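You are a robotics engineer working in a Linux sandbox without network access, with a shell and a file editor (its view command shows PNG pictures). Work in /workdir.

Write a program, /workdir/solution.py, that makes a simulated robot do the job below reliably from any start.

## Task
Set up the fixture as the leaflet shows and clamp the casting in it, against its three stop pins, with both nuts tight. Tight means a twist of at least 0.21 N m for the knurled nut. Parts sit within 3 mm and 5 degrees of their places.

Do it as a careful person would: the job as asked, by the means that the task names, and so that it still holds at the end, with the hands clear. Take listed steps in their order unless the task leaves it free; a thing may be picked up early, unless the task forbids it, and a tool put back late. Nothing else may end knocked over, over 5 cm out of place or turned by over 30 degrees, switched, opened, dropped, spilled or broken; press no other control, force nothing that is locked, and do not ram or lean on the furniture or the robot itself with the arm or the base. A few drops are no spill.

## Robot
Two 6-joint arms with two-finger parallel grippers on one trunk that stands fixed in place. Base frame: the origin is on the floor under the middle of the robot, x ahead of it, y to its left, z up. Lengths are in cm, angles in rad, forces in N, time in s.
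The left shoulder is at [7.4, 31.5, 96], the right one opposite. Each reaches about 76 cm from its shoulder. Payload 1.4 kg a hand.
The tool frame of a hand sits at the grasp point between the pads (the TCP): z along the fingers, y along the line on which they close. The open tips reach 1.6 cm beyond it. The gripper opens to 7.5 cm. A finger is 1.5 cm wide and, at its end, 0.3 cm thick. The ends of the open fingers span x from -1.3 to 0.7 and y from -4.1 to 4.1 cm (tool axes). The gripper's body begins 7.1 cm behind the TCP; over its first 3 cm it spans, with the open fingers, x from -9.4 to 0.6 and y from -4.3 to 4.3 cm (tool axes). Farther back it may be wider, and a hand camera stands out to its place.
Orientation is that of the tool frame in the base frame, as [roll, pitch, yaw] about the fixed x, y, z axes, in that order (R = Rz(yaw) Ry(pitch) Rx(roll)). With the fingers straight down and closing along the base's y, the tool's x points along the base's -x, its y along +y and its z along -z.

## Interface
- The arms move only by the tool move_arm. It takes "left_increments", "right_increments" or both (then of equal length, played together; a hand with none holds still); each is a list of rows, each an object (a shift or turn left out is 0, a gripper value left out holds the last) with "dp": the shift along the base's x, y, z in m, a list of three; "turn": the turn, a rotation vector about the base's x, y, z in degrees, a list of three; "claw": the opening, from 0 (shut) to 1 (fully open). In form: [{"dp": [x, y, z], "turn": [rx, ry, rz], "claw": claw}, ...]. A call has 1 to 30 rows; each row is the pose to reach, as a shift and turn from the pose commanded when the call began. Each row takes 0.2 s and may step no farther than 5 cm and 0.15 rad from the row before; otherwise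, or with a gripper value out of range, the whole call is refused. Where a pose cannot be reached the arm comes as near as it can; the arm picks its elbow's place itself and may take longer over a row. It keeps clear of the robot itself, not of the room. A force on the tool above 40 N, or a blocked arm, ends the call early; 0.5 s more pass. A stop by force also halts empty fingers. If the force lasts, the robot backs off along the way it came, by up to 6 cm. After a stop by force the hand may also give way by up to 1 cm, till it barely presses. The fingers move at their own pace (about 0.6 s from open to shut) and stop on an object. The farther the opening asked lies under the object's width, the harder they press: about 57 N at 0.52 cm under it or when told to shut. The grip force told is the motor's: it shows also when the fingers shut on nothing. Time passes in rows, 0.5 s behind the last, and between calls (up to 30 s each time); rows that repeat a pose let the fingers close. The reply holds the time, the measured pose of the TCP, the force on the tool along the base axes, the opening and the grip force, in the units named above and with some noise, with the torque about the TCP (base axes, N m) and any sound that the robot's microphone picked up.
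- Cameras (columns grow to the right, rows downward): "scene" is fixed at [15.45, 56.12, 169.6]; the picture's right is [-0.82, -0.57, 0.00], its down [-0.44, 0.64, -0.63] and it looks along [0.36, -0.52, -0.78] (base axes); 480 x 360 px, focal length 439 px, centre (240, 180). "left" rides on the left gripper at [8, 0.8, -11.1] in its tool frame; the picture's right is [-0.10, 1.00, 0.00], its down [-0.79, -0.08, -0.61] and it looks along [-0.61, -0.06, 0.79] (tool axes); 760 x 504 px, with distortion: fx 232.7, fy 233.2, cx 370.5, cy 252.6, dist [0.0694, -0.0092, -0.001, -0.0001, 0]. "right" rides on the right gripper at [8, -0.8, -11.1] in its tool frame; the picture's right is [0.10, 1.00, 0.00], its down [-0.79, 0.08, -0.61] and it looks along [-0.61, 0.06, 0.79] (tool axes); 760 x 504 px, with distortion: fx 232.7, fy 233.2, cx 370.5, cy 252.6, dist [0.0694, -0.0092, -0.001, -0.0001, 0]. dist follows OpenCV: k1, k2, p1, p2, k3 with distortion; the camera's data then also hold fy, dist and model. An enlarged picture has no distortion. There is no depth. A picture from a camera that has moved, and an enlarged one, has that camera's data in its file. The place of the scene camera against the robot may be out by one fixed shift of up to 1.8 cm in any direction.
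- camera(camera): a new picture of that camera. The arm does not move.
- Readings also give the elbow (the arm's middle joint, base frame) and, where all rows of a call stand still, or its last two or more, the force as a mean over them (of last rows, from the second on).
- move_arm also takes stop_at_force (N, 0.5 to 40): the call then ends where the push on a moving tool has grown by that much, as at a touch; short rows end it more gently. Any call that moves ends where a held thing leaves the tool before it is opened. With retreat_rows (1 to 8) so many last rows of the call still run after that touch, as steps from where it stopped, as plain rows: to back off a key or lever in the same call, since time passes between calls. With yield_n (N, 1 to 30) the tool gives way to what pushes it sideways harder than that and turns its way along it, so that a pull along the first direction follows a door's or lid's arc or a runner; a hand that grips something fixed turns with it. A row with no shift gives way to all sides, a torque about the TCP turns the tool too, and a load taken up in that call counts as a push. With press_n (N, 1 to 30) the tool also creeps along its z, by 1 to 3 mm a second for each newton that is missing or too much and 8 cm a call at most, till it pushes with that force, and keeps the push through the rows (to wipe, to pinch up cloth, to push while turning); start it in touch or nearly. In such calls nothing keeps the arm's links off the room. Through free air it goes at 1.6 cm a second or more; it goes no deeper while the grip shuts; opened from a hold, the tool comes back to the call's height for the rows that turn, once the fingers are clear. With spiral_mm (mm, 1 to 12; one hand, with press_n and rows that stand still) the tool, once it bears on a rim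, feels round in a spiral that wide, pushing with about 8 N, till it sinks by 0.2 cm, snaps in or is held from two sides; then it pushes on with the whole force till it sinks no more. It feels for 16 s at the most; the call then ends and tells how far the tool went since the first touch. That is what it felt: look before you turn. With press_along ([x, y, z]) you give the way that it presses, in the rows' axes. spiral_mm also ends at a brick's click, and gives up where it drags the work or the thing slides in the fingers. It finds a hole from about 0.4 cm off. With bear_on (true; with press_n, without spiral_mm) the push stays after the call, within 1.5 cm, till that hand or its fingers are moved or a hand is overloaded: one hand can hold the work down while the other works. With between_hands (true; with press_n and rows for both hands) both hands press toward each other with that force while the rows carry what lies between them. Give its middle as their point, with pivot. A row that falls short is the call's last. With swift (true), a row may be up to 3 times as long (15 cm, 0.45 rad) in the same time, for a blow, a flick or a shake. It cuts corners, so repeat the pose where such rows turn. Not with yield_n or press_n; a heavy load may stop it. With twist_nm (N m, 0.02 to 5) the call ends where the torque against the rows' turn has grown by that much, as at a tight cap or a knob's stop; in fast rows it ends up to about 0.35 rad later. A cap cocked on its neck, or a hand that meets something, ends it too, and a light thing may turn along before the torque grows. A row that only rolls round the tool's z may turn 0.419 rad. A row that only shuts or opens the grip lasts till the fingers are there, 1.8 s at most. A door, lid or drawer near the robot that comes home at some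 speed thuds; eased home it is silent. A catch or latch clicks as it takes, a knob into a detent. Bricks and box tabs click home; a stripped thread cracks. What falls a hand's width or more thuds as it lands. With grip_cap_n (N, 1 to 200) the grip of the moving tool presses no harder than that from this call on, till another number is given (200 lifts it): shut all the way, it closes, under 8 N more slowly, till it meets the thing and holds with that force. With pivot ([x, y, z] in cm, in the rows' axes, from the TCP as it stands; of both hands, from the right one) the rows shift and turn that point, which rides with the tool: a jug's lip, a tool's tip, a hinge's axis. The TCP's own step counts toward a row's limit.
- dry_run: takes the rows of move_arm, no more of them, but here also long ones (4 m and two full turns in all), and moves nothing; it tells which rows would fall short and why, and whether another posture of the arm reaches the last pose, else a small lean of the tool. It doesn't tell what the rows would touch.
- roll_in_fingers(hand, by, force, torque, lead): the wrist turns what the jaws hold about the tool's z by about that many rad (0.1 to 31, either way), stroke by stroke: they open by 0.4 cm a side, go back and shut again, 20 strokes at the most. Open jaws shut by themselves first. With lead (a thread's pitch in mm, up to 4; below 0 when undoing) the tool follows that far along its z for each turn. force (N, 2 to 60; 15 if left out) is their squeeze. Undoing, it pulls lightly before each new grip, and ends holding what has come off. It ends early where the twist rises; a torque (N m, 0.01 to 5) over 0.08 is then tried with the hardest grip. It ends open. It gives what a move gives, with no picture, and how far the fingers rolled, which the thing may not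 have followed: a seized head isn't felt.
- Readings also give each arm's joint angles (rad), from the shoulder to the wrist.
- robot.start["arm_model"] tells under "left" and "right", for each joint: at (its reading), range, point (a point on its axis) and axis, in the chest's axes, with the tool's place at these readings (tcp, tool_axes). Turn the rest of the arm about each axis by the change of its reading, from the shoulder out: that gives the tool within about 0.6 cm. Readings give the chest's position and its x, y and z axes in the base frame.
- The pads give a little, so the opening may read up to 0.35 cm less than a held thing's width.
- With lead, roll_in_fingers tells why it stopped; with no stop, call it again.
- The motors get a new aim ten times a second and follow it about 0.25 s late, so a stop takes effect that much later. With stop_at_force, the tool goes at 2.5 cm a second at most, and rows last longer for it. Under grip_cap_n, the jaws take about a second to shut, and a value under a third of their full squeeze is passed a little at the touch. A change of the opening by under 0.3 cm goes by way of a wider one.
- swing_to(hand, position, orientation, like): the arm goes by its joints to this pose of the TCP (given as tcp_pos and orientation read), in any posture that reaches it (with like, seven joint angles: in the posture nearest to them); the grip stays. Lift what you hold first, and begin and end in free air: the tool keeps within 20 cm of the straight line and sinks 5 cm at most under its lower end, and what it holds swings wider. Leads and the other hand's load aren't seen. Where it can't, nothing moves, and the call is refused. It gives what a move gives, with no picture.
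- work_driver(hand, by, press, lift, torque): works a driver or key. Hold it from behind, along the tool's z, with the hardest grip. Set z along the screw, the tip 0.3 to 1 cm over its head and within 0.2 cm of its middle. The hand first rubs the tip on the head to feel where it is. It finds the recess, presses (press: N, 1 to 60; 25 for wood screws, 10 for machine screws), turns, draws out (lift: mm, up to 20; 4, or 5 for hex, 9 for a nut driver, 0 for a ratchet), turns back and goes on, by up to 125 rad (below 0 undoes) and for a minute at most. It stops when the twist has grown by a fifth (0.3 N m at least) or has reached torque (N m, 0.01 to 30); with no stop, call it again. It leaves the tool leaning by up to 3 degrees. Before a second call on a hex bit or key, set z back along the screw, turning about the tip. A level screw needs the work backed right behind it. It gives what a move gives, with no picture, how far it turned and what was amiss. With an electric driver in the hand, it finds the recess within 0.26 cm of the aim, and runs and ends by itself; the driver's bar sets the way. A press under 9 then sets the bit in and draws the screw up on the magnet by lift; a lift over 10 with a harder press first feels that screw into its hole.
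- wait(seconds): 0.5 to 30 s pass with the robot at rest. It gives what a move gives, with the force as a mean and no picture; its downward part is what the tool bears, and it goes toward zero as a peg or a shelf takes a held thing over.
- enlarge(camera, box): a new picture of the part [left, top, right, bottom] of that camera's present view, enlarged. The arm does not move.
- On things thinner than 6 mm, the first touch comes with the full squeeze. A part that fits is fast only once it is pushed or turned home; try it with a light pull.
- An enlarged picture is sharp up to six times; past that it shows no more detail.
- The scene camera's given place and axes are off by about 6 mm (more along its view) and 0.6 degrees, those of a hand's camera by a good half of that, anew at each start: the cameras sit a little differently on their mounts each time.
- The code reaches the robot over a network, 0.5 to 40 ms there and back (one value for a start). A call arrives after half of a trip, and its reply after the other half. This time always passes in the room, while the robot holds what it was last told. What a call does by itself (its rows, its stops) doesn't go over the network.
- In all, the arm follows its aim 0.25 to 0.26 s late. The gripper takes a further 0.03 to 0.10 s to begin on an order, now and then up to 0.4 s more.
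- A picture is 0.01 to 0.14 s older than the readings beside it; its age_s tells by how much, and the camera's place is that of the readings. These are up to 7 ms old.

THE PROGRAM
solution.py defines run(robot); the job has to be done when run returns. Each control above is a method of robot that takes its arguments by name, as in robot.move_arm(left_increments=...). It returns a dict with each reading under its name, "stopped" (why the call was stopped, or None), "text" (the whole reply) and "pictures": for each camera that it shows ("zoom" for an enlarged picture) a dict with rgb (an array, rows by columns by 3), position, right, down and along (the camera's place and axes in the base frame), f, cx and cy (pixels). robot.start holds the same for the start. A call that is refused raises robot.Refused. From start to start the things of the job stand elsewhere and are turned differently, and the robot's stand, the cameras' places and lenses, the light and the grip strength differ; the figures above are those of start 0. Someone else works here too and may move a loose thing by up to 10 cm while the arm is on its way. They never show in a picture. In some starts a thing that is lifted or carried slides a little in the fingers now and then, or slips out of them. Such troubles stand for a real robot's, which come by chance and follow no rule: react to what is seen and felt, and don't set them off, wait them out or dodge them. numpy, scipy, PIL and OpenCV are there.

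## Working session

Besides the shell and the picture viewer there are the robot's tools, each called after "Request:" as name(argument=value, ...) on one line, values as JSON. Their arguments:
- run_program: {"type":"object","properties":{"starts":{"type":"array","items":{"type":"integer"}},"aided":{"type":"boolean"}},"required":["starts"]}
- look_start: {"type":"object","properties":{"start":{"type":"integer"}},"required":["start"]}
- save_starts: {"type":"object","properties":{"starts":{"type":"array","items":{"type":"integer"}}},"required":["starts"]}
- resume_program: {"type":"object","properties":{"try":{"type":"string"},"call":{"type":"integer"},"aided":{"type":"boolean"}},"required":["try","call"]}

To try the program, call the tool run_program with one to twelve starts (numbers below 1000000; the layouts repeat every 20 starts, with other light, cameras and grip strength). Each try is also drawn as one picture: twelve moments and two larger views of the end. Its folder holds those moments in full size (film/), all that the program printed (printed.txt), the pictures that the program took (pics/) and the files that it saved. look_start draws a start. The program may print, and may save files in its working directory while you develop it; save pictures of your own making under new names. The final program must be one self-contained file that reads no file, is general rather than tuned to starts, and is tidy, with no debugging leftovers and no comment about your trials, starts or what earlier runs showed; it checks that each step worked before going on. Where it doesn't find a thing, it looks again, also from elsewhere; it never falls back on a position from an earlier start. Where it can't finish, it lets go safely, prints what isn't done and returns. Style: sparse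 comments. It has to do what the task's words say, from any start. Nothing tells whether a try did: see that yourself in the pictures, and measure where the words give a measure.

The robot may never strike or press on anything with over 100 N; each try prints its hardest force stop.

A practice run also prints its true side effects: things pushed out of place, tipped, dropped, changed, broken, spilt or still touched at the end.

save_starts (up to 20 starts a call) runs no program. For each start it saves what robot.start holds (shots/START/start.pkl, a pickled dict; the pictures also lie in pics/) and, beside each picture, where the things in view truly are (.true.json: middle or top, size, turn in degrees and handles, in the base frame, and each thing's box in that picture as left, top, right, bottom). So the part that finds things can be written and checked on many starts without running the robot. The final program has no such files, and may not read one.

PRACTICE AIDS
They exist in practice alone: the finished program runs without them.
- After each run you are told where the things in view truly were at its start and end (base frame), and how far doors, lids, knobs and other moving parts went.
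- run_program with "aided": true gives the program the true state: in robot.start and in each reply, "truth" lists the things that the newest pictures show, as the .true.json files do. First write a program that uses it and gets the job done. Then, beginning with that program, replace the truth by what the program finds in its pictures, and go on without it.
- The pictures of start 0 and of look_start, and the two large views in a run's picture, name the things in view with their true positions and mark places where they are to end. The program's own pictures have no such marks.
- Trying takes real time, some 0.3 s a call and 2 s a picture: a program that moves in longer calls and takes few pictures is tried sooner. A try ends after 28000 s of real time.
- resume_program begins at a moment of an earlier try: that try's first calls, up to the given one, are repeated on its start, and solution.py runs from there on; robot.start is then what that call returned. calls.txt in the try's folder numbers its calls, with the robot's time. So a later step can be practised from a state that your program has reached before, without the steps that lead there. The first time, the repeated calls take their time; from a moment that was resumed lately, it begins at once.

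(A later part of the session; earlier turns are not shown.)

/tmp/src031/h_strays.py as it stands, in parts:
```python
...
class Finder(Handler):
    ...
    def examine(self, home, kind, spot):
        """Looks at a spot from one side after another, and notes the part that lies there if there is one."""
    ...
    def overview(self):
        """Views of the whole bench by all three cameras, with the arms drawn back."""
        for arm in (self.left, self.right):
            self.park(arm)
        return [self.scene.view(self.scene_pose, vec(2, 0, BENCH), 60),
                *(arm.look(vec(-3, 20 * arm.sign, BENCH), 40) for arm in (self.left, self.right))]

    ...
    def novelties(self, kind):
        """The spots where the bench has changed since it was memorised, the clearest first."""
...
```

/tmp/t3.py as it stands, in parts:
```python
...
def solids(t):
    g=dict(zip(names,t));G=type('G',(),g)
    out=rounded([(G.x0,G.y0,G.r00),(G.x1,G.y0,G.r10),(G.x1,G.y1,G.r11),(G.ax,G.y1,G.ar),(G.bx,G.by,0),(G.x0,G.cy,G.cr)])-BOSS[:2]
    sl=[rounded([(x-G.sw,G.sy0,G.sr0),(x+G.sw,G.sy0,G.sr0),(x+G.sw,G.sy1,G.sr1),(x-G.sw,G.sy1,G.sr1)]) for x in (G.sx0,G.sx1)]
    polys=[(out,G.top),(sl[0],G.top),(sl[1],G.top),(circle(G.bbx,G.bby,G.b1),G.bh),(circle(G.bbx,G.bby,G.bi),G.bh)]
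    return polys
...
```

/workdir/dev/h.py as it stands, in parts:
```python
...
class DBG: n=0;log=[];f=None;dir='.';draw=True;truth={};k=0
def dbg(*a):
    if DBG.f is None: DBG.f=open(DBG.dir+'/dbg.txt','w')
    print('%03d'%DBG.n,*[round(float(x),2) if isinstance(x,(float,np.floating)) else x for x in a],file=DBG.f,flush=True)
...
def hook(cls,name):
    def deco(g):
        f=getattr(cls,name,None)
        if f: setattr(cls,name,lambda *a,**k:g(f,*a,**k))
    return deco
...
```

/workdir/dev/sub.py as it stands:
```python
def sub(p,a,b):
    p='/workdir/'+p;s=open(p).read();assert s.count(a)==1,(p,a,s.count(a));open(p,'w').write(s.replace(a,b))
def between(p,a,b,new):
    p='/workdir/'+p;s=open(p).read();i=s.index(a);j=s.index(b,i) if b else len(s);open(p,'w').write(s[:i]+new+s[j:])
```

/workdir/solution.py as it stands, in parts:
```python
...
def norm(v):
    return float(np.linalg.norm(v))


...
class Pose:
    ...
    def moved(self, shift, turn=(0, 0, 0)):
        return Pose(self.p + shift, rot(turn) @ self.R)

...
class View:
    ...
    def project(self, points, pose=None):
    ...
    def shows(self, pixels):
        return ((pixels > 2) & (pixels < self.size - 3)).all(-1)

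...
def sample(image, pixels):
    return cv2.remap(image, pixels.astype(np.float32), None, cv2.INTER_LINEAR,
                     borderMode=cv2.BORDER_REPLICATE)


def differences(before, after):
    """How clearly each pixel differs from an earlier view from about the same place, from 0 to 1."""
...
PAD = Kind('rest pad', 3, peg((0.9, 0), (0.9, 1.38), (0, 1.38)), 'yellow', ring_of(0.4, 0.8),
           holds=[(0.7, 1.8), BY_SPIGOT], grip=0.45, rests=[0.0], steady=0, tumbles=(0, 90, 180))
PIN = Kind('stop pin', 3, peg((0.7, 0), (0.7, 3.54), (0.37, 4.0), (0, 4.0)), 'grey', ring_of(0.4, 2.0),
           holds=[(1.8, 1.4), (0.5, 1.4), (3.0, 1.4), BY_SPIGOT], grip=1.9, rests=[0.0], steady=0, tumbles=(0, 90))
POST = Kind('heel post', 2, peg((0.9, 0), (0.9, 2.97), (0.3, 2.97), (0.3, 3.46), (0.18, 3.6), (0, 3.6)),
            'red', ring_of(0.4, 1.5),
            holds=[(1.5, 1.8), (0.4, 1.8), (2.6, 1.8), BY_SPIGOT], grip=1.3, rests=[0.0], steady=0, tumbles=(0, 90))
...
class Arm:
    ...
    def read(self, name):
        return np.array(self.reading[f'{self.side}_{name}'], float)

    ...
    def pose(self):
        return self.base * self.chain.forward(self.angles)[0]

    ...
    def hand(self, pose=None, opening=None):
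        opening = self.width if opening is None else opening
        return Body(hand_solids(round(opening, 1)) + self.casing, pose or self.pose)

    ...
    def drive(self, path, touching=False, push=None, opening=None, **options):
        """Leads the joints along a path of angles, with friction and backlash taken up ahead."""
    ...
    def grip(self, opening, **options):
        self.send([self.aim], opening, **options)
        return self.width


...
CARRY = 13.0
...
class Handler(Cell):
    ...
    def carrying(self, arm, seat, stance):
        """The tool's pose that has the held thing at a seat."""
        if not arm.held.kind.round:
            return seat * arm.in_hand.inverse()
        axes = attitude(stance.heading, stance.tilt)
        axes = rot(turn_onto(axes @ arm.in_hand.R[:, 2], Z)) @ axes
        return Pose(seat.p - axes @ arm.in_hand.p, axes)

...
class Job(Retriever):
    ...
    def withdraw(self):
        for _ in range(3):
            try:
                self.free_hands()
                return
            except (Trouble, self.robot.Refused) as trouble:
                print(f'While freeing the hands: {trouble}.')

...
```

```bash
cd /workdir; cat src/h_strays.py
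```

```text
# ---------------------------------------------------------------- parts that have gone astray

AREAS = [(-6, 26), (12, 26), (-3, 0), (2, 45)]
STAGE = vec(-9.0, -6.0, 0)  # a free spot of the plate that both hands reach
SHELVES = [(-8, 26, BENCH), (-8, 22, BENCH), (-8, 30, BENCH), (-8, 34, BENCH), (-8, 18, BENCH), (-8, 38, BENCH),
           (-10.5, 24, BENCH), (-10.5, 36, BENCH), (-7, 8.5, 0)]
TILTS = range(55, -36, -15)
ELBOW_ROOM = 54.0


def square(middle, half_x, half_y, step):
    """A level grid of points."""
    return middle + np.stack(np.meshgrid(np.arange(-half_x, half_x, step), np.arange(-half_y, half_y, step), [0]), -1)[:, :, 0]


class Grasp:
    """A way to take a thing: the tool's pose and opening, the hold, and how the thing will sit in the hand."""

    def __init__(self, merit, room, tool, opening, hold, in_hand):
        self.merit, self.room, self.tool, self.opening, self.hold, self.in_hand = merit, room, tool, opening, hold, in_hand


class Finder(Handler):
    """Finds parts that were dropped or moved."""

    def __init__(self, robot):
        super().__init__(robot)
        self.misses, self.memory = [], None

    def missed(self, point, axes=None):
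        """How often taking something near a point has failed, with about these axes of the tool if they are given."""
        return sum(norm(spot - point) < 2.5 and (axes is None or norm(rotvec(tried @ axes.T)) < 0.4)
                   for spot, tried in self.misses)

    def ground(self, points, kind):
        """The height at which a part of a kind comes to lie at points."""
        heights = np.full(points.shape[:-1], BENCH)
        for body in self.blocks + self.bodies():
            slab, (x, y, _) = body.solids[0], np.moveaxis(body.pose.inverse()(points), -1, 0)
            if isinstance(slab, Prism) and body.pose.lean < 10:
                heights = np.maximum(heights, np.where(slab.region.distance(x, y) < 0, body.pose.p[2] + slab.high, BENCH))
            elif body in self.studs and kind is NUT:
                heights[np.hypot(x, y) < 1.2] = THREAD_START
        return heights

    def strain(self, thing):
        """How unlikely a pose is, for sinking into what lies under it or floating above it."""
        in_hole = thing.pose.lean < 10 and abs(thing.pose.p[2]) < 0.5
        skin = thing.pose(thing.kind.head if in_hole else thing.kind.skin)
        gap = min(body.distance(skin).min() for body in self.blocks + self.placed + self.studs + [BENCH_TOP])
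        return max(0.6 * (-gap - 0.35), 0.12 * (gap - 0.4), 0)

    def sightings(self, arm, view, kind, spot, half, step, tips, apart):
        """What looks like a part of a kind round a spot, on any of the faces that it may lie on."""
        levels = np.unique(self.ground(square(spot, half, half, 0.5), kind).round(1))
        known = [thing for thing in self.loose + self.placed if thing.kind is kind or thing.kind.round] + self.bolts
        found = []
        for level in levels:
            found += self.candidates(arm, view, kind, kind.ways_to_lie(vec(*spot[:2], level), tips),
                                     half, step, 0.6, apart, known=known)
        return [(merit - self.strain(thing) - 0.05 * self.missed(thing.middle), thing) for merit, thing in found]

    def close_view(self, arm, spot, turn, half_width):
        """A spot from close by, with the hand turned from the way it faces. With no turn, from the scene camera."""
        if turn is None:
            self.park(arm)
            return self.scene.view(self.scene_pose, spot, half_width)
        point = np.clip(spot + 8 * Z, (-20, -44, 9), (10, 44, 20))
        tools = [pinching(point, arm.facing(point) + turn, tilt) for tilt in (10, 20, 30, 40)]
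        arm.travel(next((tool for tool in tools if arm.solve(tool, arm.easy_posture(point))[1] < 0.1), tools[-1]),
                   CARRY, OPENING)
        self.locate_from_afar(arm)
        return arm.look(spot, half_width)

    def examine(self, home, kind, spot):
        """Looks at a spot from one side after another, and notes the part that lies there if there is one."""
        arm = home if home.sign * spot[1] > -12 else home.other
        self.park(arm.other)
        tips = kind.tumbles + ((72, 108) if kind.name in HOLES else ())
        half, found = max(3.4, kind.size / 2), []
        for turn, enough, hopeless in ((0, 1.3, -1), (None, 1.25, 0.75), (35, 1.15, 0.85), (-35, 1.05, 1.05)):
            view = self.close_view(arm, spot, turn, kind.frame + half + 2.6)
            found += self.sightings(arm, view, kind, spot, half, 0.14, tips, 0.3)
            merit, thing = max(found, key=lambda entry: entry[0], default=(0, None))
            if merit > enough:
                self.loose.insert(0, thing)
            if not hopeless < merit <= enough:
                return merit > enough

    def overview(self):
        """Views of the whole bench by all three cameras, with the arms drawn back."""
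        for arm in (self.left, self.right):
            self.park(arm)
        return [self.scene.view(self.scene_pose, vec(2, 0, BENCH), 60),
                *(arm.look(vec(-3, 20 * arm.sign, BENCH), 40) for arm in (self.left, self.right))]

    def memorise(self):
        self.memory = self.overview(), {thing: thing.pose for thing in self.loose}

    def novelties(self, kind):
        """The spots where the bench has changed since it was memorised, the clearest first."""
        for arm in (self.left, self.right):
            self.park(arm)
            self.locate_from_afar(arm)
        views, poses = self.memory
        gone = [Thing(thing.kind, pose) for thing, pose in poses.items() if thing not in self.loose]
        points = square(vec(2, 0, 0), 20, 56, 0.25)
        points[..., 2] = self.ground(points, kind) + 0.6
        total = 0
        for before, after in zip(views, self.overview()):
            change, pixels = differences(before, after), after.project(points)
            for thing in gone:
                outline = cv2.convexHull(np.int32(after.project(thing.pose(thing.kind.head)).round()))
                cv2.polylines(cv2.fillConvexPoly(change, outline, 0), [outline], True, 0, 3)
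            total += sample(change, pixels) * after.shows(pixels)
        total = cv2.GaussianBlur(total, (0, 0), 3) * np.interp(points[..., 0], (11, 22), (1, 0.4))
        peaks = (total == cv2.dilate(total, np.ones((29, 29)))) & (total > 0.1)
        spots = list(points[peaks][np.argsort(-total[peaks])])
        return spots[:1] + [thing.middle for thing in gone] + spots[1:4]

    def likely_spots(self, home, kind):
        """Where a missing part may lie: first where something has changed, then wherever it seems to show."""
        yield from self.novelties(kind)
        for arm, number in [(home, 0), (home, 1), (home.other, 0), (home, 2), (home, 3), (home.other, 1)]:
            self.park(arm.other)
            self.take_viewpoint(arm, VIEWPOINTS[number])
            self.locate_from_afar(arm)
            found = []
            for x, y in AREAS:
                spot = vec(x, y * arm.sign, -1)
                view = arm.look(spot, 19)
                found += self.sightings(arm, view, kind, spot, 14, 0.19, kind.tumbles, 1.0)
            yield from (thing.middle for thing in distinct(found, view, 0.9)[:3])

    def hunt(self, home, kind):
        tried = []
        for spot in self.likely_spots(home, kind):
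            if all(norm(spot - other) > 2.5 for other in tried):
                tried.append(spot)
                if self.examine(home, kind, spot):
                    return True
        return False


class Retriever(Finder):
    """Takes up parts however they lie, and stands them up within reach."""

    def __init__(self, robot):
        super().__init__(robot)
        self.given_up = set()

    def room(self, arm, tool, openings, obstacles):
        """How far the hand stays from other things at a pose, with any of these openings."""
        room = 0.6
        for hand in (arm.hand(tool, opening) for opening in openings):
            corners = tool(np.vstack([solid.points for solid in hand.solids]))
            leeway = 0.45 - 0.05 * np.linalg.norm(corners - tool(PINCH), axis=1).clip(None, 12)
            ground = min((block.distance(corners) + leeway).min() for block in self.blocks + [BENCH_TOP])
            room = min(room, hand.distance(obstacles).min(), ground + 0.15, ELBOW_ROOM - np.abs(corners[:, 1]).max())
        return room

    def ease(self, arm, tool, posture, opening, obstacles):
        """How well the hand can take a pose: the room that it has, less what it misses the pose by."""
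        miss = arm.solve(tool, posture)[1]
        return (self.room(arm, tool, [opening], obstacles) if miss < 0.3 else 0) - 5 * miss

    def holding(self, thing, hold, heading, tilt):
        """The tool's pose that has the fingertips well down beside a thing."""
        centre = thing.pose(hold.point)
        tool = pinching(centre, heading, tilt)
        lowest = tool([(x, 0, FINGER[0][0]) for x in FINGER[0][1:3]])[:, 2].min()
        return tool.moved((max(thing.heights.min() + 0.2, centre[2] - 0.7) - lowest) * Z)

    def grasp(self, arm, thing, hold, tool, obstacles):
        """Rates taking a thing by a hold with the tool at a pose."""
        kind, in_hand = thing.kind, tool.inverse() * thing.pose
        skin, turn = in_hand(kind.skin), kind.straightening(in_hand.R, hold.lengthwise)
        in_hand = in_hand.turned_about(in_hand(hold.point), turn)
        options = []
        for spare in (2, 1):
            opening = min(hold.width + spare, OPENING)
            room = self.room(arm, tool, (hold.width, opening), obstacles)
            options.append((min(room, 0.2 + arm.hand(Pose(), opening).distance(skin).min()) + 0.1 * (spare - 2), opening))
        room, opening = max(options)
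        merit = room - norm(turn) * (max(1, kind.size / 3) if hold.lengthwise else 1) - 0.1 * (hold is not kind.holds[0])
        if hold.width < kind.width and not hold.lengthwise:
            merit -= 0.15 + 2 * (arm.hand(Pose(), hold.width + 0.3).distance(in_hand(kind.head)).min() < 0.15)
        return Grasp(merit, room, tool, opening, hold, in_hand)

    def reaching(self, arm, thing, heading, tilt, posture):
        """The tilt at which the arm reaches a thing, raised by a little if that helps."""
        for tilt in range(tilt, tilt + 15, 4):
            miss = arm.solve(self.holding(thing, thing.kind.holds[0], heading, tilt), posture)[1]
            if not 0.2 < miss < 4 or tilt < 0:
                break
        return tilt if miss < 0.2 else None

    def grasps(self, arm, thing):
        """The ways to take a thing as it lies, the best first."""
        kind, middle, options = thing.kind, thing.middle, []
        posture, obstacles = arm.easy_posture(middle), self.obstacles(vec(*middle[:2], BENCH), thing)
        lie = bearing(thing.pose.R[:, 2 if kind.round else 0])
        for heading, tilt in itertools.product(lie + np.arange(0, 360, 15), TILTS):
            axes = attitude(heading, tilt)
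            holds = [hold for hold in kind.holds if norm(kind.straightening(axes.T @ thing.pose.R, hold.lengthwise)) < 0.55]
            if not holds or abs(wrap(heading - arm.facing(middle))) > 135:
                continue
            tilt = self.reaching(arm, thing, heading, tilt, posture)
            if tilt is None:
                continue
            cost = 0.2 * self.hidden(arm, thing, pinching(middle, heading, tilt)) + 0.15 * self.missed(middle, axes)
            # The fingers' broad side still covers a hold when they stand a little off it.
            aside = yawed(heading)[:, 0] * (0.45 if tilt > 20 else -0.45)
            for shift, hold in itertools.product((0, 1), holds):
                grasp = self.grasp(arm, thing, hold, self.holding(thing, hold, heading, tilt).moved(shift * aside), obstacles)
                grasp.merit -= cost + 0.1 * shift
                options.append(grasp)
                if grasp.room > 0.55:
                    break
        return sorted(options, key=lambda grasp: -grasp.merit)

    def beds(self, arm, kind, spot):
        """For each direction in which a part may lie on a spot, how easily it is stood up from there."""
        posture, obstacles, beds = arm.easy_posture(spot), self.obstacles(spot), {}
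        for heading in range(0, 360, 15):
            thing = Thing(kind, kind.lying(spot, yawed(heading) @ rot(Y * np.pi / 2)))
            tool = self.holding(thing, kind.holds[0], heading, TILTS[-1])
            beds[heading] = self.ease(arm, tool, posture, kind.width + 2, obstacles)
        return beds

    def free_spots(self, arm, kind):
        """Where an arm may put a part down, the roomiest spot first."""
        if kind not in SUPPLY[arm.side]:
            return [STAGE]

        def room(spot):
            around = self.bodies() + (self.blocks if spot[2] < 0 else [])
            return min(min(body.distance(spot + 0.5 * Z) for body in around) - kind.size / 2, 4)

        spots = sorted((vec(x, y * arm.sign, z) for x, y, z in SHELVES if z < 0 or kind.round), key=room, reverse=True)
        return spots[:1] + [spot for spot in spots[1:] if room(spot) > 0.3]

    def laying(self, kind, in_hand, spot, axes):
        """The tool's pose that rests a held part on a spot, with about these axes."""
        axis = axes @ in_hand.R[:, 2]
        for goal in (Z, axis * vec(1, 1, 0)):
            if angle_between(axis, goal) < 14:
                axes = rot(turn_onto(axis, goal)) @ axes
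        return kind.lying(spot, axes @ in_hand.R) * in_hand.inverse()

    def promise(self, kind, axes, beds):
        """How much is gained when a part is put down with these axes."""
        lean = angle_between(axes[:, 2], Z)
        if lean < kind.steady + 9:
            return 3 - lean / 90 - (0 if kind.round else abs(bearing(axes[:, 0])) / 90)
        if abs(lean - 90) < 9 and beds:
            nearest = round(bearing(axes[:, 2]) / 15) * 15
            return 1 + np.clip(min(beds[(nearest + side) % 360] for side in (-15, 0, 15)) + beds[nearest % 360], 0, 1.2)
        return 0.0

    def best_move(self, arm, thing):
        """The grasp of a thing and the spot and tool's axes for putting it down that gain most."""
        kind, best = thing.kind, None
        grasps = [grasp for grasp in self.grasps(arm, thing) if grasp.merit > -1][:80]
        self.loose.remove(thing)
        for spot in self.free_spots(arm, kind) if grasps else ():
            posture, obstacles = arm.easy_posture(spot), self.obstacles(spot)
            beds = self.beds(arm, kind, spot) if kind.round else None
            moves = []
            for heading, tilt, lean in itertools.product(range(0, 360, 15), TILTS, (0, -40, 40) if kind is STRAP else (0,)):
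                axes, swing = attitude(heading, tilt) @ rot(X * np.radians(lean)), abs(wrap(heading - arm.facing(spot)))
                cost = (swing + abs(tilt - 25) + abs(lean)) / 600
                moves += [(self.promise(kind, axes @ grasp.in_hand.R, beds) + 2.7 * min(grasp.merit, 0.45) + 0.2 * grasp.merit - cost,
                           grasp, axes) for grasp in grasps if swing < 125]
            for merit, grasp, axes in sorted(moves, key=lambda move: -move[0])[:400]:
                if best and merit <= best[0]:
                    break
                if self.ease(arm, self.laying(kind, grasp.in_hand, spot, axes), posture, grasp.opening, obstacles) > 0.3:
                    best = merit, grasp, spot, axes
        self.loose.insert(0, thing)
        return best and best[1:]

    def put_down(self, arm, spot, axes):
        """Rests the held thing on a spot and lets go of it."""
        kind, opening = arm.held.kind, min(arm.width + 1.6, OPENING)
        arm.travel(self.laying(kind, arm.in_hand, spot + 3 * Z, axes), CARRY)
        self.locate_from_afar(arm)
        self.fit_held(arm, arm.look((arm.pose * arm.in_hand)(kind.holds[0].point), kind.frame + 3.5), search=True)
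        arm.go(self.laying(kind, arm.in_hand, spot + 0.6 * Z, axes), 0.6)
        arm.settle(self.laying(kind, arm.in_hand, spot + 0.4 * Z, axes), PINCH, ROUGH * vec(3, 3, 2, 1, 1, 2))
        arm.go(self.laying(kind, arm.in_hand, spot, axes), 0.3, push=(PINCH, -0.8 * Z))
        return self.let_go(arm, opening)

    def rearrange(self, home, thing):
        """Moves a thing toward standing upright, and within reach of the arm that needs it."""
        for arm in (home, home.other):
            move = self.best_move(arm, thing)
            if move:
                grasp, spot, axes = move
                if self.take(arm, thing, grasp.tool, grasp.opening, grasp.hold, press=1.0):
                    self.examine(home, thing.kind, self.put_down(arm, spot, axes).middle)
                else:
                    self.review(arm, thing)
                return
        self.loose.remove(thing)
        self.misses.append((thing.middle, DOWN))
        raise Trouble(f'the {thing.kind.name} lies where no hand can take it')

    def review(self, arm, thing):
        """Looks afresh at a thing that could not be taken."""
        self.loose.remove(thing)
        self.misses.append((thing.middle, arm.pose.R))
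        self.examine(arm, thing.kind, thing.middle)

    def next_of(self, arm, kind):
        """The part of a kind to take next. One that is missing is looked for first, as it may lie in the way."""
        def spare():
            return next((thing for thing in self.loose if thing.kind is kind), None)

        count = sum(thing.kind is kind for thing in self.loose + self.placed)
        if count < kind.count and not (spare() and (kind, count) in self.given_up) and not self.hunt(arm, kind):
            self.given_up.add((kind, count))
        if not spare():
            raise Trouble(f'no {kind.name} is found')
        return spare()

    def fetch(self, arm, kind, seat):
        """Takes up a part of a kind, from wherever it lies. Gives the stance for its seat."""
        for _ in range(10):
            thing = self.next_of(arm, kind)
            handy = thing.pose.lean < 12 and (kind.round or abs(thing.pose.yaw) < 45) and self.missed(thing.middle) % 3 < 2
            first, last = self.plan(arm, thing, seat) if handy else (None, None)
            if not handy or first.merit < -0.3:
                self.rearrange(arm, thing)
            elif self.pick(arm, thing, first):
                return last
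            else:
                self.review(arm, thing)
        raise Trouble(f'no {kind.name} can be taken')

    def free_hands(self):
        """Puts down what the fingers still hold, and takes both hands out of the way."""
        for arm in (self.left, self.right):
            if arm.held and arm.width > 0.3:
                spot = self.free_spots(arm, arm.held.kind)[0]
                tilt = np.clip(angle_between(arm.pose.R[:, 2], -Z), 10, 45)
                self.put_down(arm, spot, attitude(arm.facing(spot), tilt))
            arm.held, arm.load = None, 0.0
            if arm.opening == 0:
                arm.grip(min(arm.width + 1.6, OPENING), grip_cap_n=200)
            if arm.pose.p[2] < CARRY:
                arm.go(arm.pose.moved((CARRY - arm.pose.p[2]) * Z), touching=True)
        for arm in (self.left, self.right):
            self.park(arm)
```

```bash
cd /workdir; cat src/i_job.py; cat dev/h.py; cat dev/x11.py
```

```text
# ---------------------------------------------------------------- the job

CASTING_SEAT = Pose(BOSS + vec(0.115, -0.125, PAD.high))
STRAP_HEIGHT = 2.97
WASHER_HEIGHT = STRAP_HEIGHT + STRAP.high
NUT_HEIGHT = WASHER_HEIGHT + WASHER.high
PITCH = 0.125
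TIGHTENING, PROOF = 0.55, 0.35  # N m
SEATED = np.r_[0.3, 0.3, 0.26, np.radians([3.5, 3.5, 3.5])]
BUTTED = np.r_[0.17, 0.17, 0.26, np.radians([2, 2, 1.5])]


class Job(Retriever):
    def prepare(self):
        self.loose, self.blocks = [], [PLATE]
        for arm in (self.right, self.left):
            self.park(arm.other)
            self.find_plate(arm)
            self.survey(arm)
        self.park(self.left)
        self.find_scene_camera()

    def set_part(self, kind, seat, entry):
        stance = self.fetch(self.left, kind, seat)
        self.enter(self.left, seat, stance, entry)
        self.release(self.left, seat, stance, SEATED)

    def set_casting(self):
        """Lowers the casting clear of the pins, then slides it against them."""
        arm, clear = self.right, CASTING_SEAT.moved(vec(-0.65, 0.7, 0))
        stance = self.fetch(arm, CASTING, clear)
        self.bring(arm, clear, stance, 7.0)
        grip = arm.in_hand(Z * CASTING.grip)
        for lift in (3.3, 0.6):
            arm.go(self.carrying(arm, clear.moved(lift * Z), stance), 0.7)
            self.watch(arm, 9, search=True)
            arm.settle(self.carrying(arm, clear.moved(lift * Z), stance), grip, 2 * ROUGH)
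        arm.go(self.carrying(arm, clear, stance), 0.4, touching=True)
        arm.load = 0.0
        for number, push in enumerate((4, 8, 10, 12)):
            force = vec(push, -push, -1, 0, 0, -5 - 2.5 * push)
            arm.go(self.carrying(arm, CASTING_SEAT, stance), 0.3, push=(grip, force))
            self.watch(arm, 9)
            if number and (np.abs(CASTING_SEAT.to(arm.held.pose)) < 0.7 * BUTTED).all():
                break
        self.release(arm, CASTING_SEAT, stance, BUTTED)

    def set_strap(self, x, y):
        """The right hand lays the strap on the plate, where the left one can take it the right way round."""
        flip = 0 if x > 0 else 180
        seat, stage = Pose((x, y, STRAP_HEIGHT), yawed(flip)), Pose(STAGE, yawed(110 if flip else -50))
        for _ in range(5):
            strap = self.next_of(self.right, STRAP)
            first, last = self.plan(self.left, strap, seat, flip)
            if strap.pose.lean > 12 or strap.pose.p[1] < -15 or first.merit < -0.1:
                stance = self.fetch(self.right, STRAP, stage)
                self.loose.insert(0, self.put_down(self.right, STAGE, self.carrying(self.right, stage, stance).R))
            elif self.pick(self.left, strap, first):
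                self.enter(self.left, seat, last, STUD_RIM - STRAP_HEIGHT)
                self.release(self.left, seat, last, SEATED)
                return
            else:
                self.review(self.left, strap)
        raise Trouble('no strap can be handed over')

    def plan_strokes(self, arm, nut, stud):
        """The tilt at which the hand swings widest about a stud, and the headings at the swing's ends."""
        low, high = (stud + Z * (height + NUT.grip) for height in (NUT_HEIGHT, STUD_TOP))
        obstacles, facing, plans = self.obstacles(stud, nut), arm.facing(stud), []
        for tilt in range(11, 45, 3):
            ends = []
            for way in (1, -1):
                angles, end = arm.easy_posture(high), facing
                for heading in facing + way * np.arange(10, 71, 5):
                    angles, miss = arm.solve(pinching(high, heading, tilt), angles)
                    if miss > 0.05 or arm.hand(pinching(low, heading, tilt), NUT.width + 1.6).distance(obstacles).min() < 0.5:
                        break
                    end = heading
                ends.append(end)
            plans.append((ends[0] - ends[1] - 0.1 * tilt, tilt, *ends))
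        return max(plans)[1:]

    def turn_nut(self, arm, nut, degrees, step, **options):
        """Turns the hand clockwise about the nut, following the thread. Gives how far it went."""
        start = arm.pose
        arm.follow([start.turned_about(nut.pose.p, -np.radians(angle) * Z).moved(-angle / 360 * PITCH * Z)
                    for angle in np.linspace(0, degrees, 2 + int(degrees / step))[1:]], touching=True, **options)
        turned = np.degrees(arm.pose.to(start)[5])
        nut.pose = nut.pose.moved(-min(turned / 360 * PITCH, nut.pose.p[2] - NUT_HEIGHT) * Z)
        return turned

    def start_nut(self, arm, stud):
        """Stands a nut on the first thread of a stud."""
        seat = Pose(stud + THREAD_START * Z)
        self.enter(arm, seat, self.fetch(arm, NUT, seat), STUD_RIM - THREAD_START)
        nut, arm.held = arm.held, None
        nut.pose = seat
        self.placed.append(nut)
        return nut

    def swing_back(self, arm, nut, heading, tilt):
        """Opens the fingers and swings them round the nut to a heading."""
        now = bearing(-arm.pose.R[:, 0])
        arm.follow([pinching(nut.pose(NUT.grip * Z), angle, tilt)
                    for angle in np.linspace(now, heading, 2 + int(abs(heading - now) / 8))],
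                   opening=NUT.width + 1.6, grip_cap_n=200)

    def grip_nut(self, arm, nut, heading, tilt):
        self.swing_back(arm, nut, heading, tilt)
        arm.settle(pinching(nut.pose(NUT.grip * Z), heading, tilt), PINCH, 2 * ROUGH)
        if arm.grip(0) < NUT.width - 0.9:
            self.placed.remove(nut)
            raise Lost('the knurled nut is not on its stud')

    def measure_nut(self, arm, nut, tilt):
        """Finds how high the nut stands over its washer. If it is not seen, it has to be felt."""
        facing = arm.facing(nut.pose.p)
        for turn in (-20, 5, 25):
            self.swing_back(arm, nut, facing + turn, tilt)
            seen = self.inspect(arm, nut, (0, -0.3, 0.3))
            if seen:
                nut.pose = Pose((*nut.pose.p[:2], seen.p[2]))
                break
        else:
            self.grip_nut(arm, nut, facing, tilt)
        return nut.pose.p[2] - NUT_HEIGHT

    def run_down(self, arm, nut, tilt, first, last):
        """Spins the nut down in a light grip, in which it slips once it is home."""
        travel, before, stops = (first - last) / 360 * PITCH, np.inf, 0
        for _ in range(12):
            gap = self.measure_nut(arm, nut, tilt)
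            if gap < 0.05 or before - 0.03 < gap < 0.15:
                return
            before = gap
            for _ in range(min(int(gap / travel) + 1, 5)):
                self.swing_back(arm, nut, first, tilt)
                self.turn_nut(arm, nut, first - last, 8, opening=0, grip_cap_n=14, twist_nm=0.3, push=(PINCH, -Z))
                stops = stops + 1 if arm.reading['stopped'] else 0
                if stops > 1:
                    return
        raise Trouble('the knurled nut does not run down its stud')

    def tighten(self, arm, nut, tilt):
        """Turns the nut in a hard grip till it resists, and then tries whether it holds."""
        heading, twist = arm.facing(nut.pose.p) + 25, TIGHTENING
        for _ in range(16):
            self.grip_nut(arm, nut, heading, tilt)
            turned = self.turn_nut(arm, nut, 45, 1.7, twist_nm=twist)
            if turned < 5 and twist == PROOF:
                return
            twist = PROOF if arm.reading['stopped'] and twist == TIGHTENING else TIGHTENING
        raise Trouble('the knurled nut does not get tight')

    def set_nut(self, x, y):
        arm, stud = self.left, vec(x, y, 0)
        nut = next((thing for thing in self.placed if thing.kind is NUT and thing.pose.p[0] == x), None)
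        if nut:
            arm.travel(pinching(nut.pose(4 * Z), arm.facing(stud), 40), CARRY, NUT.width + 1.6)
        else:
            nut = self.start_nut(arm, stud)
        tilt, first, last = self.plan_strokes(arm, nut, stud)
        self.run_down(arm, nut, tilt, first, last)
        self.tighten(arm, nut, tilt)
        if self.measure_nut(arm, nut, tilt) > 0.25:
            raise Trouble('the knurled nut is tight above its washer')
        arm.grip(NUT.width + 1.6)
        arm.go(arm.pose.moved(3 * Z), 0.8)

    def steps(self):
        """The leaflet's steps in their order: what each does, and its arguments."""
        steps = [('finding the plate and the parts', self.prepare)]
        for kind in (PAD, PIN, POST):
            steps += [(f'{kind.name} {number}', self.set_part, kind, Pose((x, y, 0)), SPIGOT)
                      for number, (x, y) in enumerate(HOLES[kind.name], 1)]
        steps.append(('casting', self.set_casting))
        studs = list(zip(('far', 'near'), STUDS))
        steps += [(f'{side} strap', self.set_strap, *stud) for side, stud in studs]
        steps += [(f'{side} washer', self.set_part, WASHER, Pose((*stud, WASHER_HEIGHT)), STUD_RIM - WASHER_HEIGHT)
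                  for side, stud in studs]
        return steps + [(f'{side} knurled nut', self.set_nut, *stud) for side, stud in studs]

    def withdraw(self):
        for _ in range(3):
            try:
                self.free_hands()
                return
            except (Trouble, self.robot.Refused) as trouble:
                print(f'While freeing the hands: {trouble}.')

    def persist(self, name, step, *arguments):
        """Tries a step till it has worked. A slip counts for less than other trouble."""
        patience, self.memory = 6, None
        while patience > 0:
            try:
                if self.scene_pose and not self.memory:
                    self.memorise()
                step(*arguments)
                return True
            except (Trouble, self.robot.Refused) as trouble:
                print(f'{name}: {trouble}.')
                patience -= 1 if isinstance(trouble, Lost) else 2
                self.withdraw()
        return False


def run(robot):
    job = Job(robot)
    steps = job.steps()
    while steps and job.persist(*steps[0]):
        steps.pop(0)
    job.withdraw()
    if steps:
        print('Not done: ' + ', '.join(step[0] for step in steps) + '.')
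    else:
        print('The casting is clamped against its stop pins, and both nuts are tight.')
import pickle,time,os,sys,traceback
np.set_printoptions(precision=2,suppress=True,linewidth=250,floatmode="fixed",sign=" ")
D=vec(1,1,1,57.3,57.3,57.3)
class DBG: n=0;log=[];f=None;dir='.';draw=True;truth={};k=0
def dbg(*a):
    if DBG.f is None: DBG.f=open(DBG.dir+'/dbg.txt','w')
    print('%03d'%DBG.n,*[round(float(x),2) if isinstance(x,(float,np.floating)) else x for x in a],file=DBG.f,flush=True)
class Logged:
    def __init__(s,r): s.r=r;s.start=DBG.start=pickle.load(open(RESUME,'rb'))['start'] if RESUME else dict(r.start);s.Refused=getattr(r,'Refused',Exception)
    def __getattr__(s,name):
        def call(**k):
            r=getattr(s.r,name)(**k);DBG.n+=1
            DBG.log.append((name,k,{a:({c:{x:y for x,y in p.items() if x!='rgb'} for c,p in b.items()} if a=='pictures' else b) for a,b in r.items()}))
            if r.get('truth'): DBG.truth=r['truth']
            if r.get('stopped'): dbg('STOPPED',r['stopped'])
            t=r.get('text','')
            for w in ('reach','sound','heard','clear of','thud','click'):
                if w in t: dbg('TEXT',[l for l in t.split('\n') if w in l][0][:260]);break
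            return r
        return call
def _draw(view,pts,tag,col=(255,0,255)):
    if not DBG.draw: return
    if getattr(view,'im',None) is None: view.im=view.rgb.copy();view.n=DBG.n
    for p in view.project(pts):
        if np.abs(p).max()<5000: cv2.circle(view.im,(int(round(p[0]*8)),int(round(p[1]*8))),6,col,-1,cv2.LINE_AA,3)
    cv2.imwrite(DBG.dir+'/o_%03d.jpg'%view.n,view.im[...,::-1],[1,88])
_fe=fit_edges
def fit_edges(view,model,*a,**k):
    f=_fe(view,model,*a,**k);DBG.fit=f;DBG.model=model;return f
def _last(view,col):
    P,_,c,_=DBG.model(DBG.fit.values,None);p=view.pose;view.pose=c;_draw(view,P,'',col);view.pose=p
def hook(cls,name):
    def deco(g):
        f=getattr(cls,name,None)
        if f: setattr(cls,name,lambda *a,**k:g(f,*a,**k))
    return deco
@hook(Cell,'sight_plate')
def _(f,c,arm,view,*a,**k):
    r=f(c,arm,view,*a,**k);DBG.sup.append('%.2f/%d'%(r.support,r.count));return r
DBG.sup=[]
@hook(Cell,'locate')
def _(f,c,arm,view,*a,**k):
    DBG.sup=[];p=arm.pose;r=f(c,arm,view,*a,**k);dbg(' reg',arm.side[0],r,*DBG.sup,p.to(arm.pose)*D);_last(view,(0,255,0));return r
@hook(Cell,'calibrate')
def _(f,c,arm,view,*a,**k):
    p=arm.mount;r=f(c,arm,view,*a,**k);dbg(' cal',arm.side[0],r,DBG.fit.support,DBG.fit.count,p.to(arm.mount)*D);_last(view,(0,255,255));return r
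def _say(x): return '%s %s lean%.0f yaw%.0f'%(x.kind.name,x.pose.p,x.pose.lean,x.pose.yaw)
@hook(Cell,'survey')
def _(f,c,arm):
    t=time.time();f(c,arm);dbg(' survey',time.time()-t,'; '.join(_say(x) for x in c.loose))
    for x in c.loose: _draw(DBG.view,x.pose(x.edges(DBG.view.pose.p,.15)[0]),'')
@hook(Finder,'sightings')
def _(f,c,arm,view,kind,spot,*a):
    t=time.time();r=f(c,arm,view,kind,spot,*a);b=sorted(r,key=lambda e:-e[0])[:4]
    dbg(' sight',spot,time.time()-t,'; '.join('m%.2f %s'%(m,_say(x)) for m,x in b))
    for m,x in b[:1]: _draw(view,x.pose(x.edges(view.pose.p,.15)[0]),'')
    return r
@hook(Finder,'examine')
def _(f,c,arm,kind,spot):
    r=f(c,arm,kind,spot);dbg('EXAMINE',kind.name,spot,r,_say(c.loose[0]) if r else '');return r
@hook(Finder,'hunt')
def _(f,c,arm,kind):
    dbg('HUNT',kind.name);return f(c,arm,kind)
@hook(Retriever,'best_move')
def _(f,c,arm,thing):
    t=time.time();r=f(c,arm,thing);dbg('MOVE',arm.side,_say(thing),time.time()-t,_move(r));return r
def _att(R): return 'h%.0f t%.0f l%.0f'%(bearing(np.cross(R[:,1],Z)),np.degrees(np.arctan2(R[:,2]@unit(np.cross(R[:,1],Z)),-R[2,2])),np.degrees(np.arcsin(R[2,1])))
def _move(r):
    if not r: return None
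    g,spot,axes=r;e=Pose((0,0,0),axes@g.in_hand.R)
    return 'grasp %.2f %s o%.1f at%.1f len%d -> %s %s => lean %.0f dir %.0f yaw %.0f'%(g.merit,_att(g.tool.R),g.opening,g.hold.point[2],g.hold.lengthwise,spot,_att(axes),e.lean,bearing(e.R[:,2]),e.yaw)
_fb=fit_body
def fit_body(view,body,*a,**k):
    f=_fb(view,body,*a,**k);DBG.fits.append((f,DBG.model,f.support));return f
DBG.fits=[]
def _chosen(view,pose,col=(255,0,255)):
    s=' '.join('%.2f%s'%(x[2],'*' if x[0].pose is pose else '') for x in DBG.fits)
    for f,m,_ in DBG.fits:
        if f.pose is pose: DBG.fit,DBG.model=f,m;_last(view,col)
    return s
@hook(Cell,'find_again')
def _(f,c,arm,thing,*a,**k):
    DBG.fits=[];p=thing.pose;r=f(c,arm,thing,*a,**k);dbg(' again',thing.kind.name,r,_chosen(DBG.view,thing.pose),p.to(thing.pose)*D);return r
@hook(Cell,'fit_held')
def _(f,c,arm,view,*a,**k):
    DBG.fits=[];p=arm.in_hand;r=f(c,arm,view,*a,**k);dbg(' held',r,_chosen(view,arm.held.pose),p.to(arm.in_hand)*D,'at',arm.held.pose(Z*arm.held.kind.low),arm.held.pose.lean,arm.held.pose.yaw);return r
@hook(Handler,'inspect')
def _(f,c,arm,thing,*a,**k):
    DBG.fits=[];r=f(c,arm,thing,*a,**k);dbg('INSPECT',thing.kind.name,_chosen(DBG.view,r),r and thing.pose.to(r)*D);return r
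@hook(Handler,'plan')
def _(f,c,arm,thing,seat,*a,**k):
    t=time.time();r=f(c,arm,thing,seat,*a,**k);dbg('PLAN',thing.kind.name,thing.pose.p,seat.p,*['h%.0f t%.0f o%.1f m%.2f'%(s.heading,s.tilt,s.opening,s.merit) for s in r],time.time()-t);return r
@hook(Handler,'lift_of')
def _(f,c,arm,seat):
    r=f(c,arm,seat);dbg('  lift',r,((arm.pose*arm.in_hand)(Z*arm.held.kind.low)-seat.p)[:2]);return r
KINDS={k.name:k for k in (PAD,PIN,POST,WASHER,NUT,STRAP,CASTING)}
def _pack(v):
    if isinstance(v,Thing): return ('T',v.kind.name,v.pose.p,v.pose.R)
    if isinstance(v,Pose): return ('P',v.p,v.R)
    if isinstance(v,list): return [_pack(x) for x in v]
    return v
def _unpack(v):
    if isinstance(v,tuple) and v[0]=='T': return Thing(KINDS[v[1]],Pose(*v[2:]))
    if isinstance(v,tuple) and v[0]=='P': return Pose(*v[1:])
    if isinstance(v,list): return [_unpack(x) for x in v]
    return v
def checkpoint(c):
    st={'n':DBG.n,'start':DBG.start,'cell':{k:_pack(v) for k,v in vars(c).items() if k not in('robot','left','right','studs','bolts')}}
    for a in (c.left,c.right):
        st[a.side]={k:_pack(v) for k,v in vars(a).items() if k not in('robot','chain','friction','casing','lens')};st[a.side+'f']=vars(a.friction)
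        st[a.side]['reading']={k:v for k,v in a.reading.items() if k!='pictures'}
    pickle.dump(st,open(DBG.dir+'/ck_%03d.pkl'%DBG.n,'wb'));dbg('CHECKPOINT')
RESUME=None
def resume(c):
    if not RESUME: return False
    st=pickle.load(open(RESUME,'rb'));DBG.n=st['n']
    for k,v in st['cell'].items(): setattr(c,k,_unpack(v))
    for a in (c.left,c.right):
        for k,v in st[a.side].items(): setattr(a,k,_unpack(v))
        vars(a.friction).update(st[a.side+'f'])
    return True
@hook(Camera,'view')
def _(f,cam,*a,**k):
    DBG.view=f(cam,*a,**k);DBG.view.n0=DBG.n;DBG.poses[DBG.n]=DBG.view;_thin();return DBG.view
DBG.poses={}
def _thin():
    for n in list(DBG.poses)[-6:-5]:
        DBG.poses[n]=type('P',(),{'pose':DBG.poses[n].pose})
@hook(Cell,'find_scene_camera')
def _(f,c):
    f(c);dbg('SCENE',DBG.fit.support,DBG.fit.count,(c.left.base*c.scene.first_pose).to(c.scene_pose)*D);_last(DBG.view,(0,255,0))
@hook(Finder,'novelties')
def _(f,c,kind):
    t=time.time();r=f(c,kind);dbg('NOVEL',time.time()-t,[v.n0 for v in c.memory[0]],*r);return r
@hook(Arm,'nudge')
def _(f,arm,goal,pt,*a,**k):
    p=arm.pose;r=f(arm,goal,pt,*a,**k);dbg('  nudge',goal(pt)-p(pt),'->',goal(pt)-arm.pose(pt),(arm.pose.to(goal)*D)[3:].round(1));return r
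@hook(Arm,'go')
def _(f,arm,goal,*a,**k):
    r=f(arm,goal,*a,**k);dbg('  go',arm.pose.to(goal)*D,'F',arm.read('wrist_force'));return r
@hook(Arm,'grip')
def _(f,arm,o,*a,**k):
    p=arm.pose;r=f(arm,o,*a,**k);dbg('  grip',o,r,arm.read('finger_force'),p.to(arm.pose)*D);return r
_run=run
def run(robot):
    try: _run(Logged(robot))
    finally:
        pickle.dump((({k:v for k,v in DBG.start.items()}),DBG.log),open(DBG.dir+'/log.pkl','wb'))
        pickle.dump({n:(v.pose.p,v.pose.R) for n,v in DBG.poses.items()},open(DBG.dir+'/poses.pkl','wb'))
DBG.views={}
@hook(Arm,'look')
def _(f,arm,*a,**k):
    v=f(arm,*a,**k)
    if os.environ.get('KEEP'): DBG.views[DBG.n]=(v,arm)
    return v
@hook(Arm,'travel')
def _(f,arm,goal,*a,**k):
    r=f(arm,goal,*a,**k);dbg('  travel',arm.side[0],arm.pose.to(goal)*D,'elb',arm.motors[2],'fr',np.degrees(arm.friction.state[:,0]),np.degrees(arm.friction.state[:,1]));return r
@hook(Job,'turn_nut')
def _(f,c,arm,nut,*a,**k):
    r=f(c,arm,nut,*a,**k);dbg('  turn',k.get('twist_nm'),r,bool(arm.reading['stopped']),nut.pose.p[2],arm.read('wrist_force'),arm.reading['t']);return r
DBG.t0=time.time()
@hook(Job,'persist')
def _(f,c,name,*a):
    dbg('STEP',name,c.left.reading['t'],time.time()-DBG.t0);return f(c,name,*a)
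@hook(Job,'withdraw')
def _(f,c):
    dbg('WITHDRAW',sys.exc_info()[1],c.left.reading['t'],time.time()-DBG.t0);return f(c)
DBG.t0=time.time();DBG.dropped=set();DBG.rng=np.random.default_rng(3)
class Enough(BaseException): pass
@hook(Handler,'bring')
def _(f,c,arm,seat,stance,lift):
    key=(arm.held.kind.name,tuple(seat.p))
    if arm.held.kind in ((PAD,PIN,POST) if c.robot.start['left_tcp_pos'][0]>25 else (STRAP,WASHER,NUT)) and key not in DBG.dropped:
        DBG.dropped.add(key)
        route=arm.route(c.carrying(arm,seat.moved(4*Z),stance),CARRY)
        arm.drive(route[:int(len(route)*DBG.rng.uniform(.1,.9))+1])
        dbg('DROP',arm.held.kind.name,(arm.pose*arm.in_hand).p)
        arm.grip(arm.width+1);arm.grip(0)
    return f(c,arm,seat,stance,lift)
@hook(Job,'persist')
def _(f,c,name,*a):
    if c.robot.start['left_tcp_pos'][0]>25 and name=='casting': return False
    return f(c,name,*a)
@hook(Retriever,'review')
def _(f,c,*a):
    if len(c.misses)>7: raise Enough
    return f(c,*a)
```

```bash
cd /workdir; cat dev/sub.py dev/lib.py; ls -t /tmp/*.py | head -5; cat $(ls -t /tmp/*.py | head -1); grep -E "NOVEL|DROP|EXAMINE" runs/031_start3/dbg.txt | cut -c1-260 | head -40
```

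```text
def sub(p,a,b):
    p='/workdir/'+p;s=open(p).read();assert s.count(a)==1,(p,a,s.count(a));open(p,'w').write(s.replace(a,b))
def between(p,a,b,new):
    p='/workdir/'+p;s=open(p).read();i=s.index(a);j=s.index(b,i) if b else len(s);open(p,'w').write(s[:i]+new+s[j:])
import sys,glob,pickle,json,time; sys.path.insert(0,'/workdir/dev')
import u
for _f in sorted(glob.glob('/workdir/src/[a-y]_*.py')): exec(compile(open(_f).read(),_f,'exec'))
from scipy.optimize import least_squares
np.set_printoptions(precision=3,suppress=True,linewidth=200)
def readpose(c): return Pose(c['position'],Rotation.from_matrix(np.array([c['right'],c['down'],c['along']]).T).as_matrix())
def draw(v,P,im=None,col=(255,0,255),cam=None):
    im=v.rgb.copy() if im is None else im
    for p in v.project(P,cam):
        if np.abs(p).max()<5000: cv2.circle(im,(int(round(p[0]*8)),int(round(p[1]*8))),6,col,-1,cv2.LINE_AA,3)
    return im
def ortho(v,x0,x1,y0,y1,z,s,grid=1):
    A,B=np.meshgrid(np.arange(x1,x0,-1/s),np.arange(y1,y0,-1/s),indexing='ij')
    im=sample(v.rgb,v.project(np.stack([A,B,A*0+z],-1)))
    if grid:
        for k in np.arange(np.ceil(x0+.01),x1,grid): im[int(round((x1-k)*s))%im.shape[0],::5]=(0,255,0) if k%5 else (255,0,0)
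        for k in np.arange(np.ceil(y0+.01),y1,grid): im[::5,int(round((y1-k)*s))%im.shape[1]]=(0,255,0) if k%5 else (255,0,0)
    return im
def views(d):
    """{call number: View with its registered pose} of a logged run"""
    from PIL import Image
    start,log=pickle.load(open(d+'/log.pkl','rb'));poses=pickle.load(open(d+'/poses.pkl','rb'))
    P=sorted((f for f in glob.glob(d+'/pics/*.png') if '/000_' not in f),key=lambda f:int(f.split('/')[-1].split('_')[0]))
    out={}
    for n,(name,k,r) in enumerate(log,1):
        for c,p in (r.get('pictures') or {}).items():
            f=P.pop(0)
            if n in poses: out[n]=(lambda f=f,p=p,n=n:View(dict(p,rgb=np.array(Image.open(f).convert('RGB'))),Pose(*poses[n])))
    return out
/tmp/t4.py
/tmp/e.py
/tmp/t3.py
/tmp/t2.py
/tmp/t1.py
exec(open('/workdir/dev/lib.py').read())
V=views('/workdir/runs/031_start1');ims=[]
for a,b in zip((23,24,25),(41,42,43)):
    A,B=V[a](),V[b]();ch=differences(A,B);im=B.rgb.copy();im[...,0]=np.maximum(im[...,0],ch*255);im[...,1:]=im[...,1:]*(1-ch[...,None])
    im=draw(B,np.array([[7.75,6.75,.6],[14.25,37.25,-1.4],[21.5,10.5,-1.4],[14.5,-.25,-1.4]]),im,(0,255,0))
    ims.append(cv2.resize(im,(760,505)))
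cv2.imwrite('/tmp/m.png',np.vstack([np.hstack(ims[1:]),np.hstack([ims[0],0*ims[0]])])[...,::-1])
372 NOVEL 13.05 [335, 336, 337] [-7.75 -9.00  0.60] [  4.60 -36.93   0.18] [  4.00 -33.75  -1.40] [-14.00  39.75  -1.40] [ 5.75 49.75 -1.40]
375 EXAMINE strap [-7.75 -9.00  0.60] True strap [-9.86 -6.97 -0.24] lean0 yaw-37
434 DROP strap [-8.81 -4.48 10.73]
444 NOVEL 13.05 [404, 405, 406] [-7.25 -2.50  0.60] [  3.33 -43.83   0.17] [  4.50 -41.75  -1.40] [-14.50  55.75  -1.40] [-13.25  38.00  -1.40]
447 EXAMINE strap [-7.25 -2.50  0.60] True strap [-8.04 -3.58 -0.16] lean0 yaw46
487 DROP washer [  8.28  10.24  12.06]
496 NOVEL 12.61 [477, 478, 479] [  8.50  10.00   0.60] [  1.41  39.49   0.10] [ 1.25 40.25 -1.40] [14.75  2.25 -1.40] [16.75 35.25 -1.40]
499 EXAMINE washer [  8.50  10.00   0.60] True washer [ 8.27 10.08 -0.02] lean0 yaw0
538 DROP washer [  1.93  17.03  11.53]
548 NOVEL 12.65 [525, 526, 527] [  2.00  17.00   0.60] [  6.59  39.49   0.11] [ 11.00   0.25   0.60] [ 6.50 40.00 -1.40] [17.50 33.75 -1.40]
551 EXAMINE washer [  2.00  17.00   0.60] True washer [  1.92  16.81   0.10] lean0 yaw0
586 DROP knurled nut [-11.63  24.00  10.75]
595 NOVEL 11.06 [576, 577, 578] [12.00 -0.25 -1.40] [-11.54  23.67  -1.12] [16.75 34.00 -1.40] [-13.25  24.75  -1.40] [ 4.25  5.75  3.51]
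600 EXAMINE knurled nut [12.00 -0.25 -1.40] False 
603 EXAMINE knurled nut [-11.54  23.67  -1.12] True knurled nut [-11.92  23.94  -1.74] lean1 yaw0
714 EXAMINE knurled nut [-4.80 21.57 -1.11] False 
719 NOVEL 12.45 [705, 706, 707] [-6.50 30.00 -1.40] [-4.80 21.57 -1.11] [-5.75 23.50 -1.40] [  2.50  20.50   0.60] [15.75 35.25 -1.40]
722 EXAMINE knurled nut [-6.50 30.00 -1.40] True knurled nut [-6.61 29.91 -1.77] lean1 yaw-0
731 DROP knurled nut [-4.11 22.53 11.12]
740 NOVEL 11.68 [705, 706, 707] [-4.00 24.00 -1.40] [-4.80 21.57 -1.11] [14.50 35.00 -1.40] [ 7.50  5.00  0.60] [ 3.50  7.25  3.51]
743 EXAMINE knurled nut [-4.00 24.00 -1.40] True knurled nut [-4.14 22.51 -1.86] lean1 yaw0
```

```bash
cd /workdir; cat > /tmp/e.py <<'E'
exec(open('/workdir/dev/sub.py').read())
between('src/h_strays.py',"        total = 0\n        for before, after in zip(views","    def likely_spots","""        total = 0
        for before, after, arm in zip(views, self.overview(), (None, self.left, self.right)):
            change, pixels = differences(before, after), after.project(points)
            blanks = [(thing.pose(thing.kind.head), 3) for thing in gone]
            blanks += [(arm.pose(solid.points), 24) for solid in arm.hand().solids[:6]] if arm else []
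            for corners, border in blanks:
                outline = cv2.convexHull(np.int32(after.project(corners).round()))
                cv2.polylines(cv2.fillConvexPoly(change, outline, 0), [outline], True, 0, border)
            total += sample(change, pixels) * after.shows(pixels)
        total = cv2.GaussianBlur(total, (0, 0), 3) * np.interp(points[..., 0], (13, 22), (1, 0.5))
        peaks = (total == cv2.dilate(total, np.ones((29, 29)))) & (total > 0.1)
        spots = list(points[peaks][np.argsort(-total[peaks])])
        return spots[:1] + [thing.middle for thing in gone] + spots[1:5]

""")
E
python3 /tmp/e.py
cat > dev/x11.py <<'E'
DBG.t0=time.time();DBG.dropped=set();DBG.rng=None
class Enough(BaseException): pass
@hook(Handler,'bring')
def _(f,c,arm,seat,stance,lift):
    key=(arm.held.kind.name,tuple(seat.p))
    DBG.rng=DBG.rng or np.random.default_rng(int(c.robot.start['left_tcp_pos'][0]*100))
    if arm.held.kind in (PAD,PIN,POST) and key not in DBG.dropped:
        DBG.dropped.add(key)
        route=arm.route(c.carrying(arm,seat.moved(4*Z),stance),CARRY)
        arm.drive(route[:int(len(route)*DBG.rng.uniform(.1,.9))+1])
        dbg('DROP',arm.held.kind.name,(arm.pose*arm.in_hand).p)
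        arm.grip(arm.width+1);arm.grip(0)
    return f(c,arm,seat,stance,lift)
@hook(Job,'persist')
def _(f,c,name,*a):
    if name=='casting' or time.time()-DBG.t0>1500: return False
    if name in ('rest pad 2','rest pad 3') : pass
    try: f(c,name,*a)
    except Enough: c.withdraw()
    return True
@hook(Finder,'hunt')
def _(f,c,home,kind):
    tried=[]
    for spot in c.novelties(kind):
        if all(norm(spot - other) > 2.5 for other in tried):
            tried.append(spot)
            if c.examine(home, kind, spot): return True
    return False
@hook(Retriever,'review')
def _(f,c,*a):
    if len(c.misses)>9: raise Enough
    return f(c,*a)
E
dev/mk.sh dev/h.py dev/x11.py; python3 -c "import ast;ast.parse(open('solution.py').read())"
```

```text
(no output)
```

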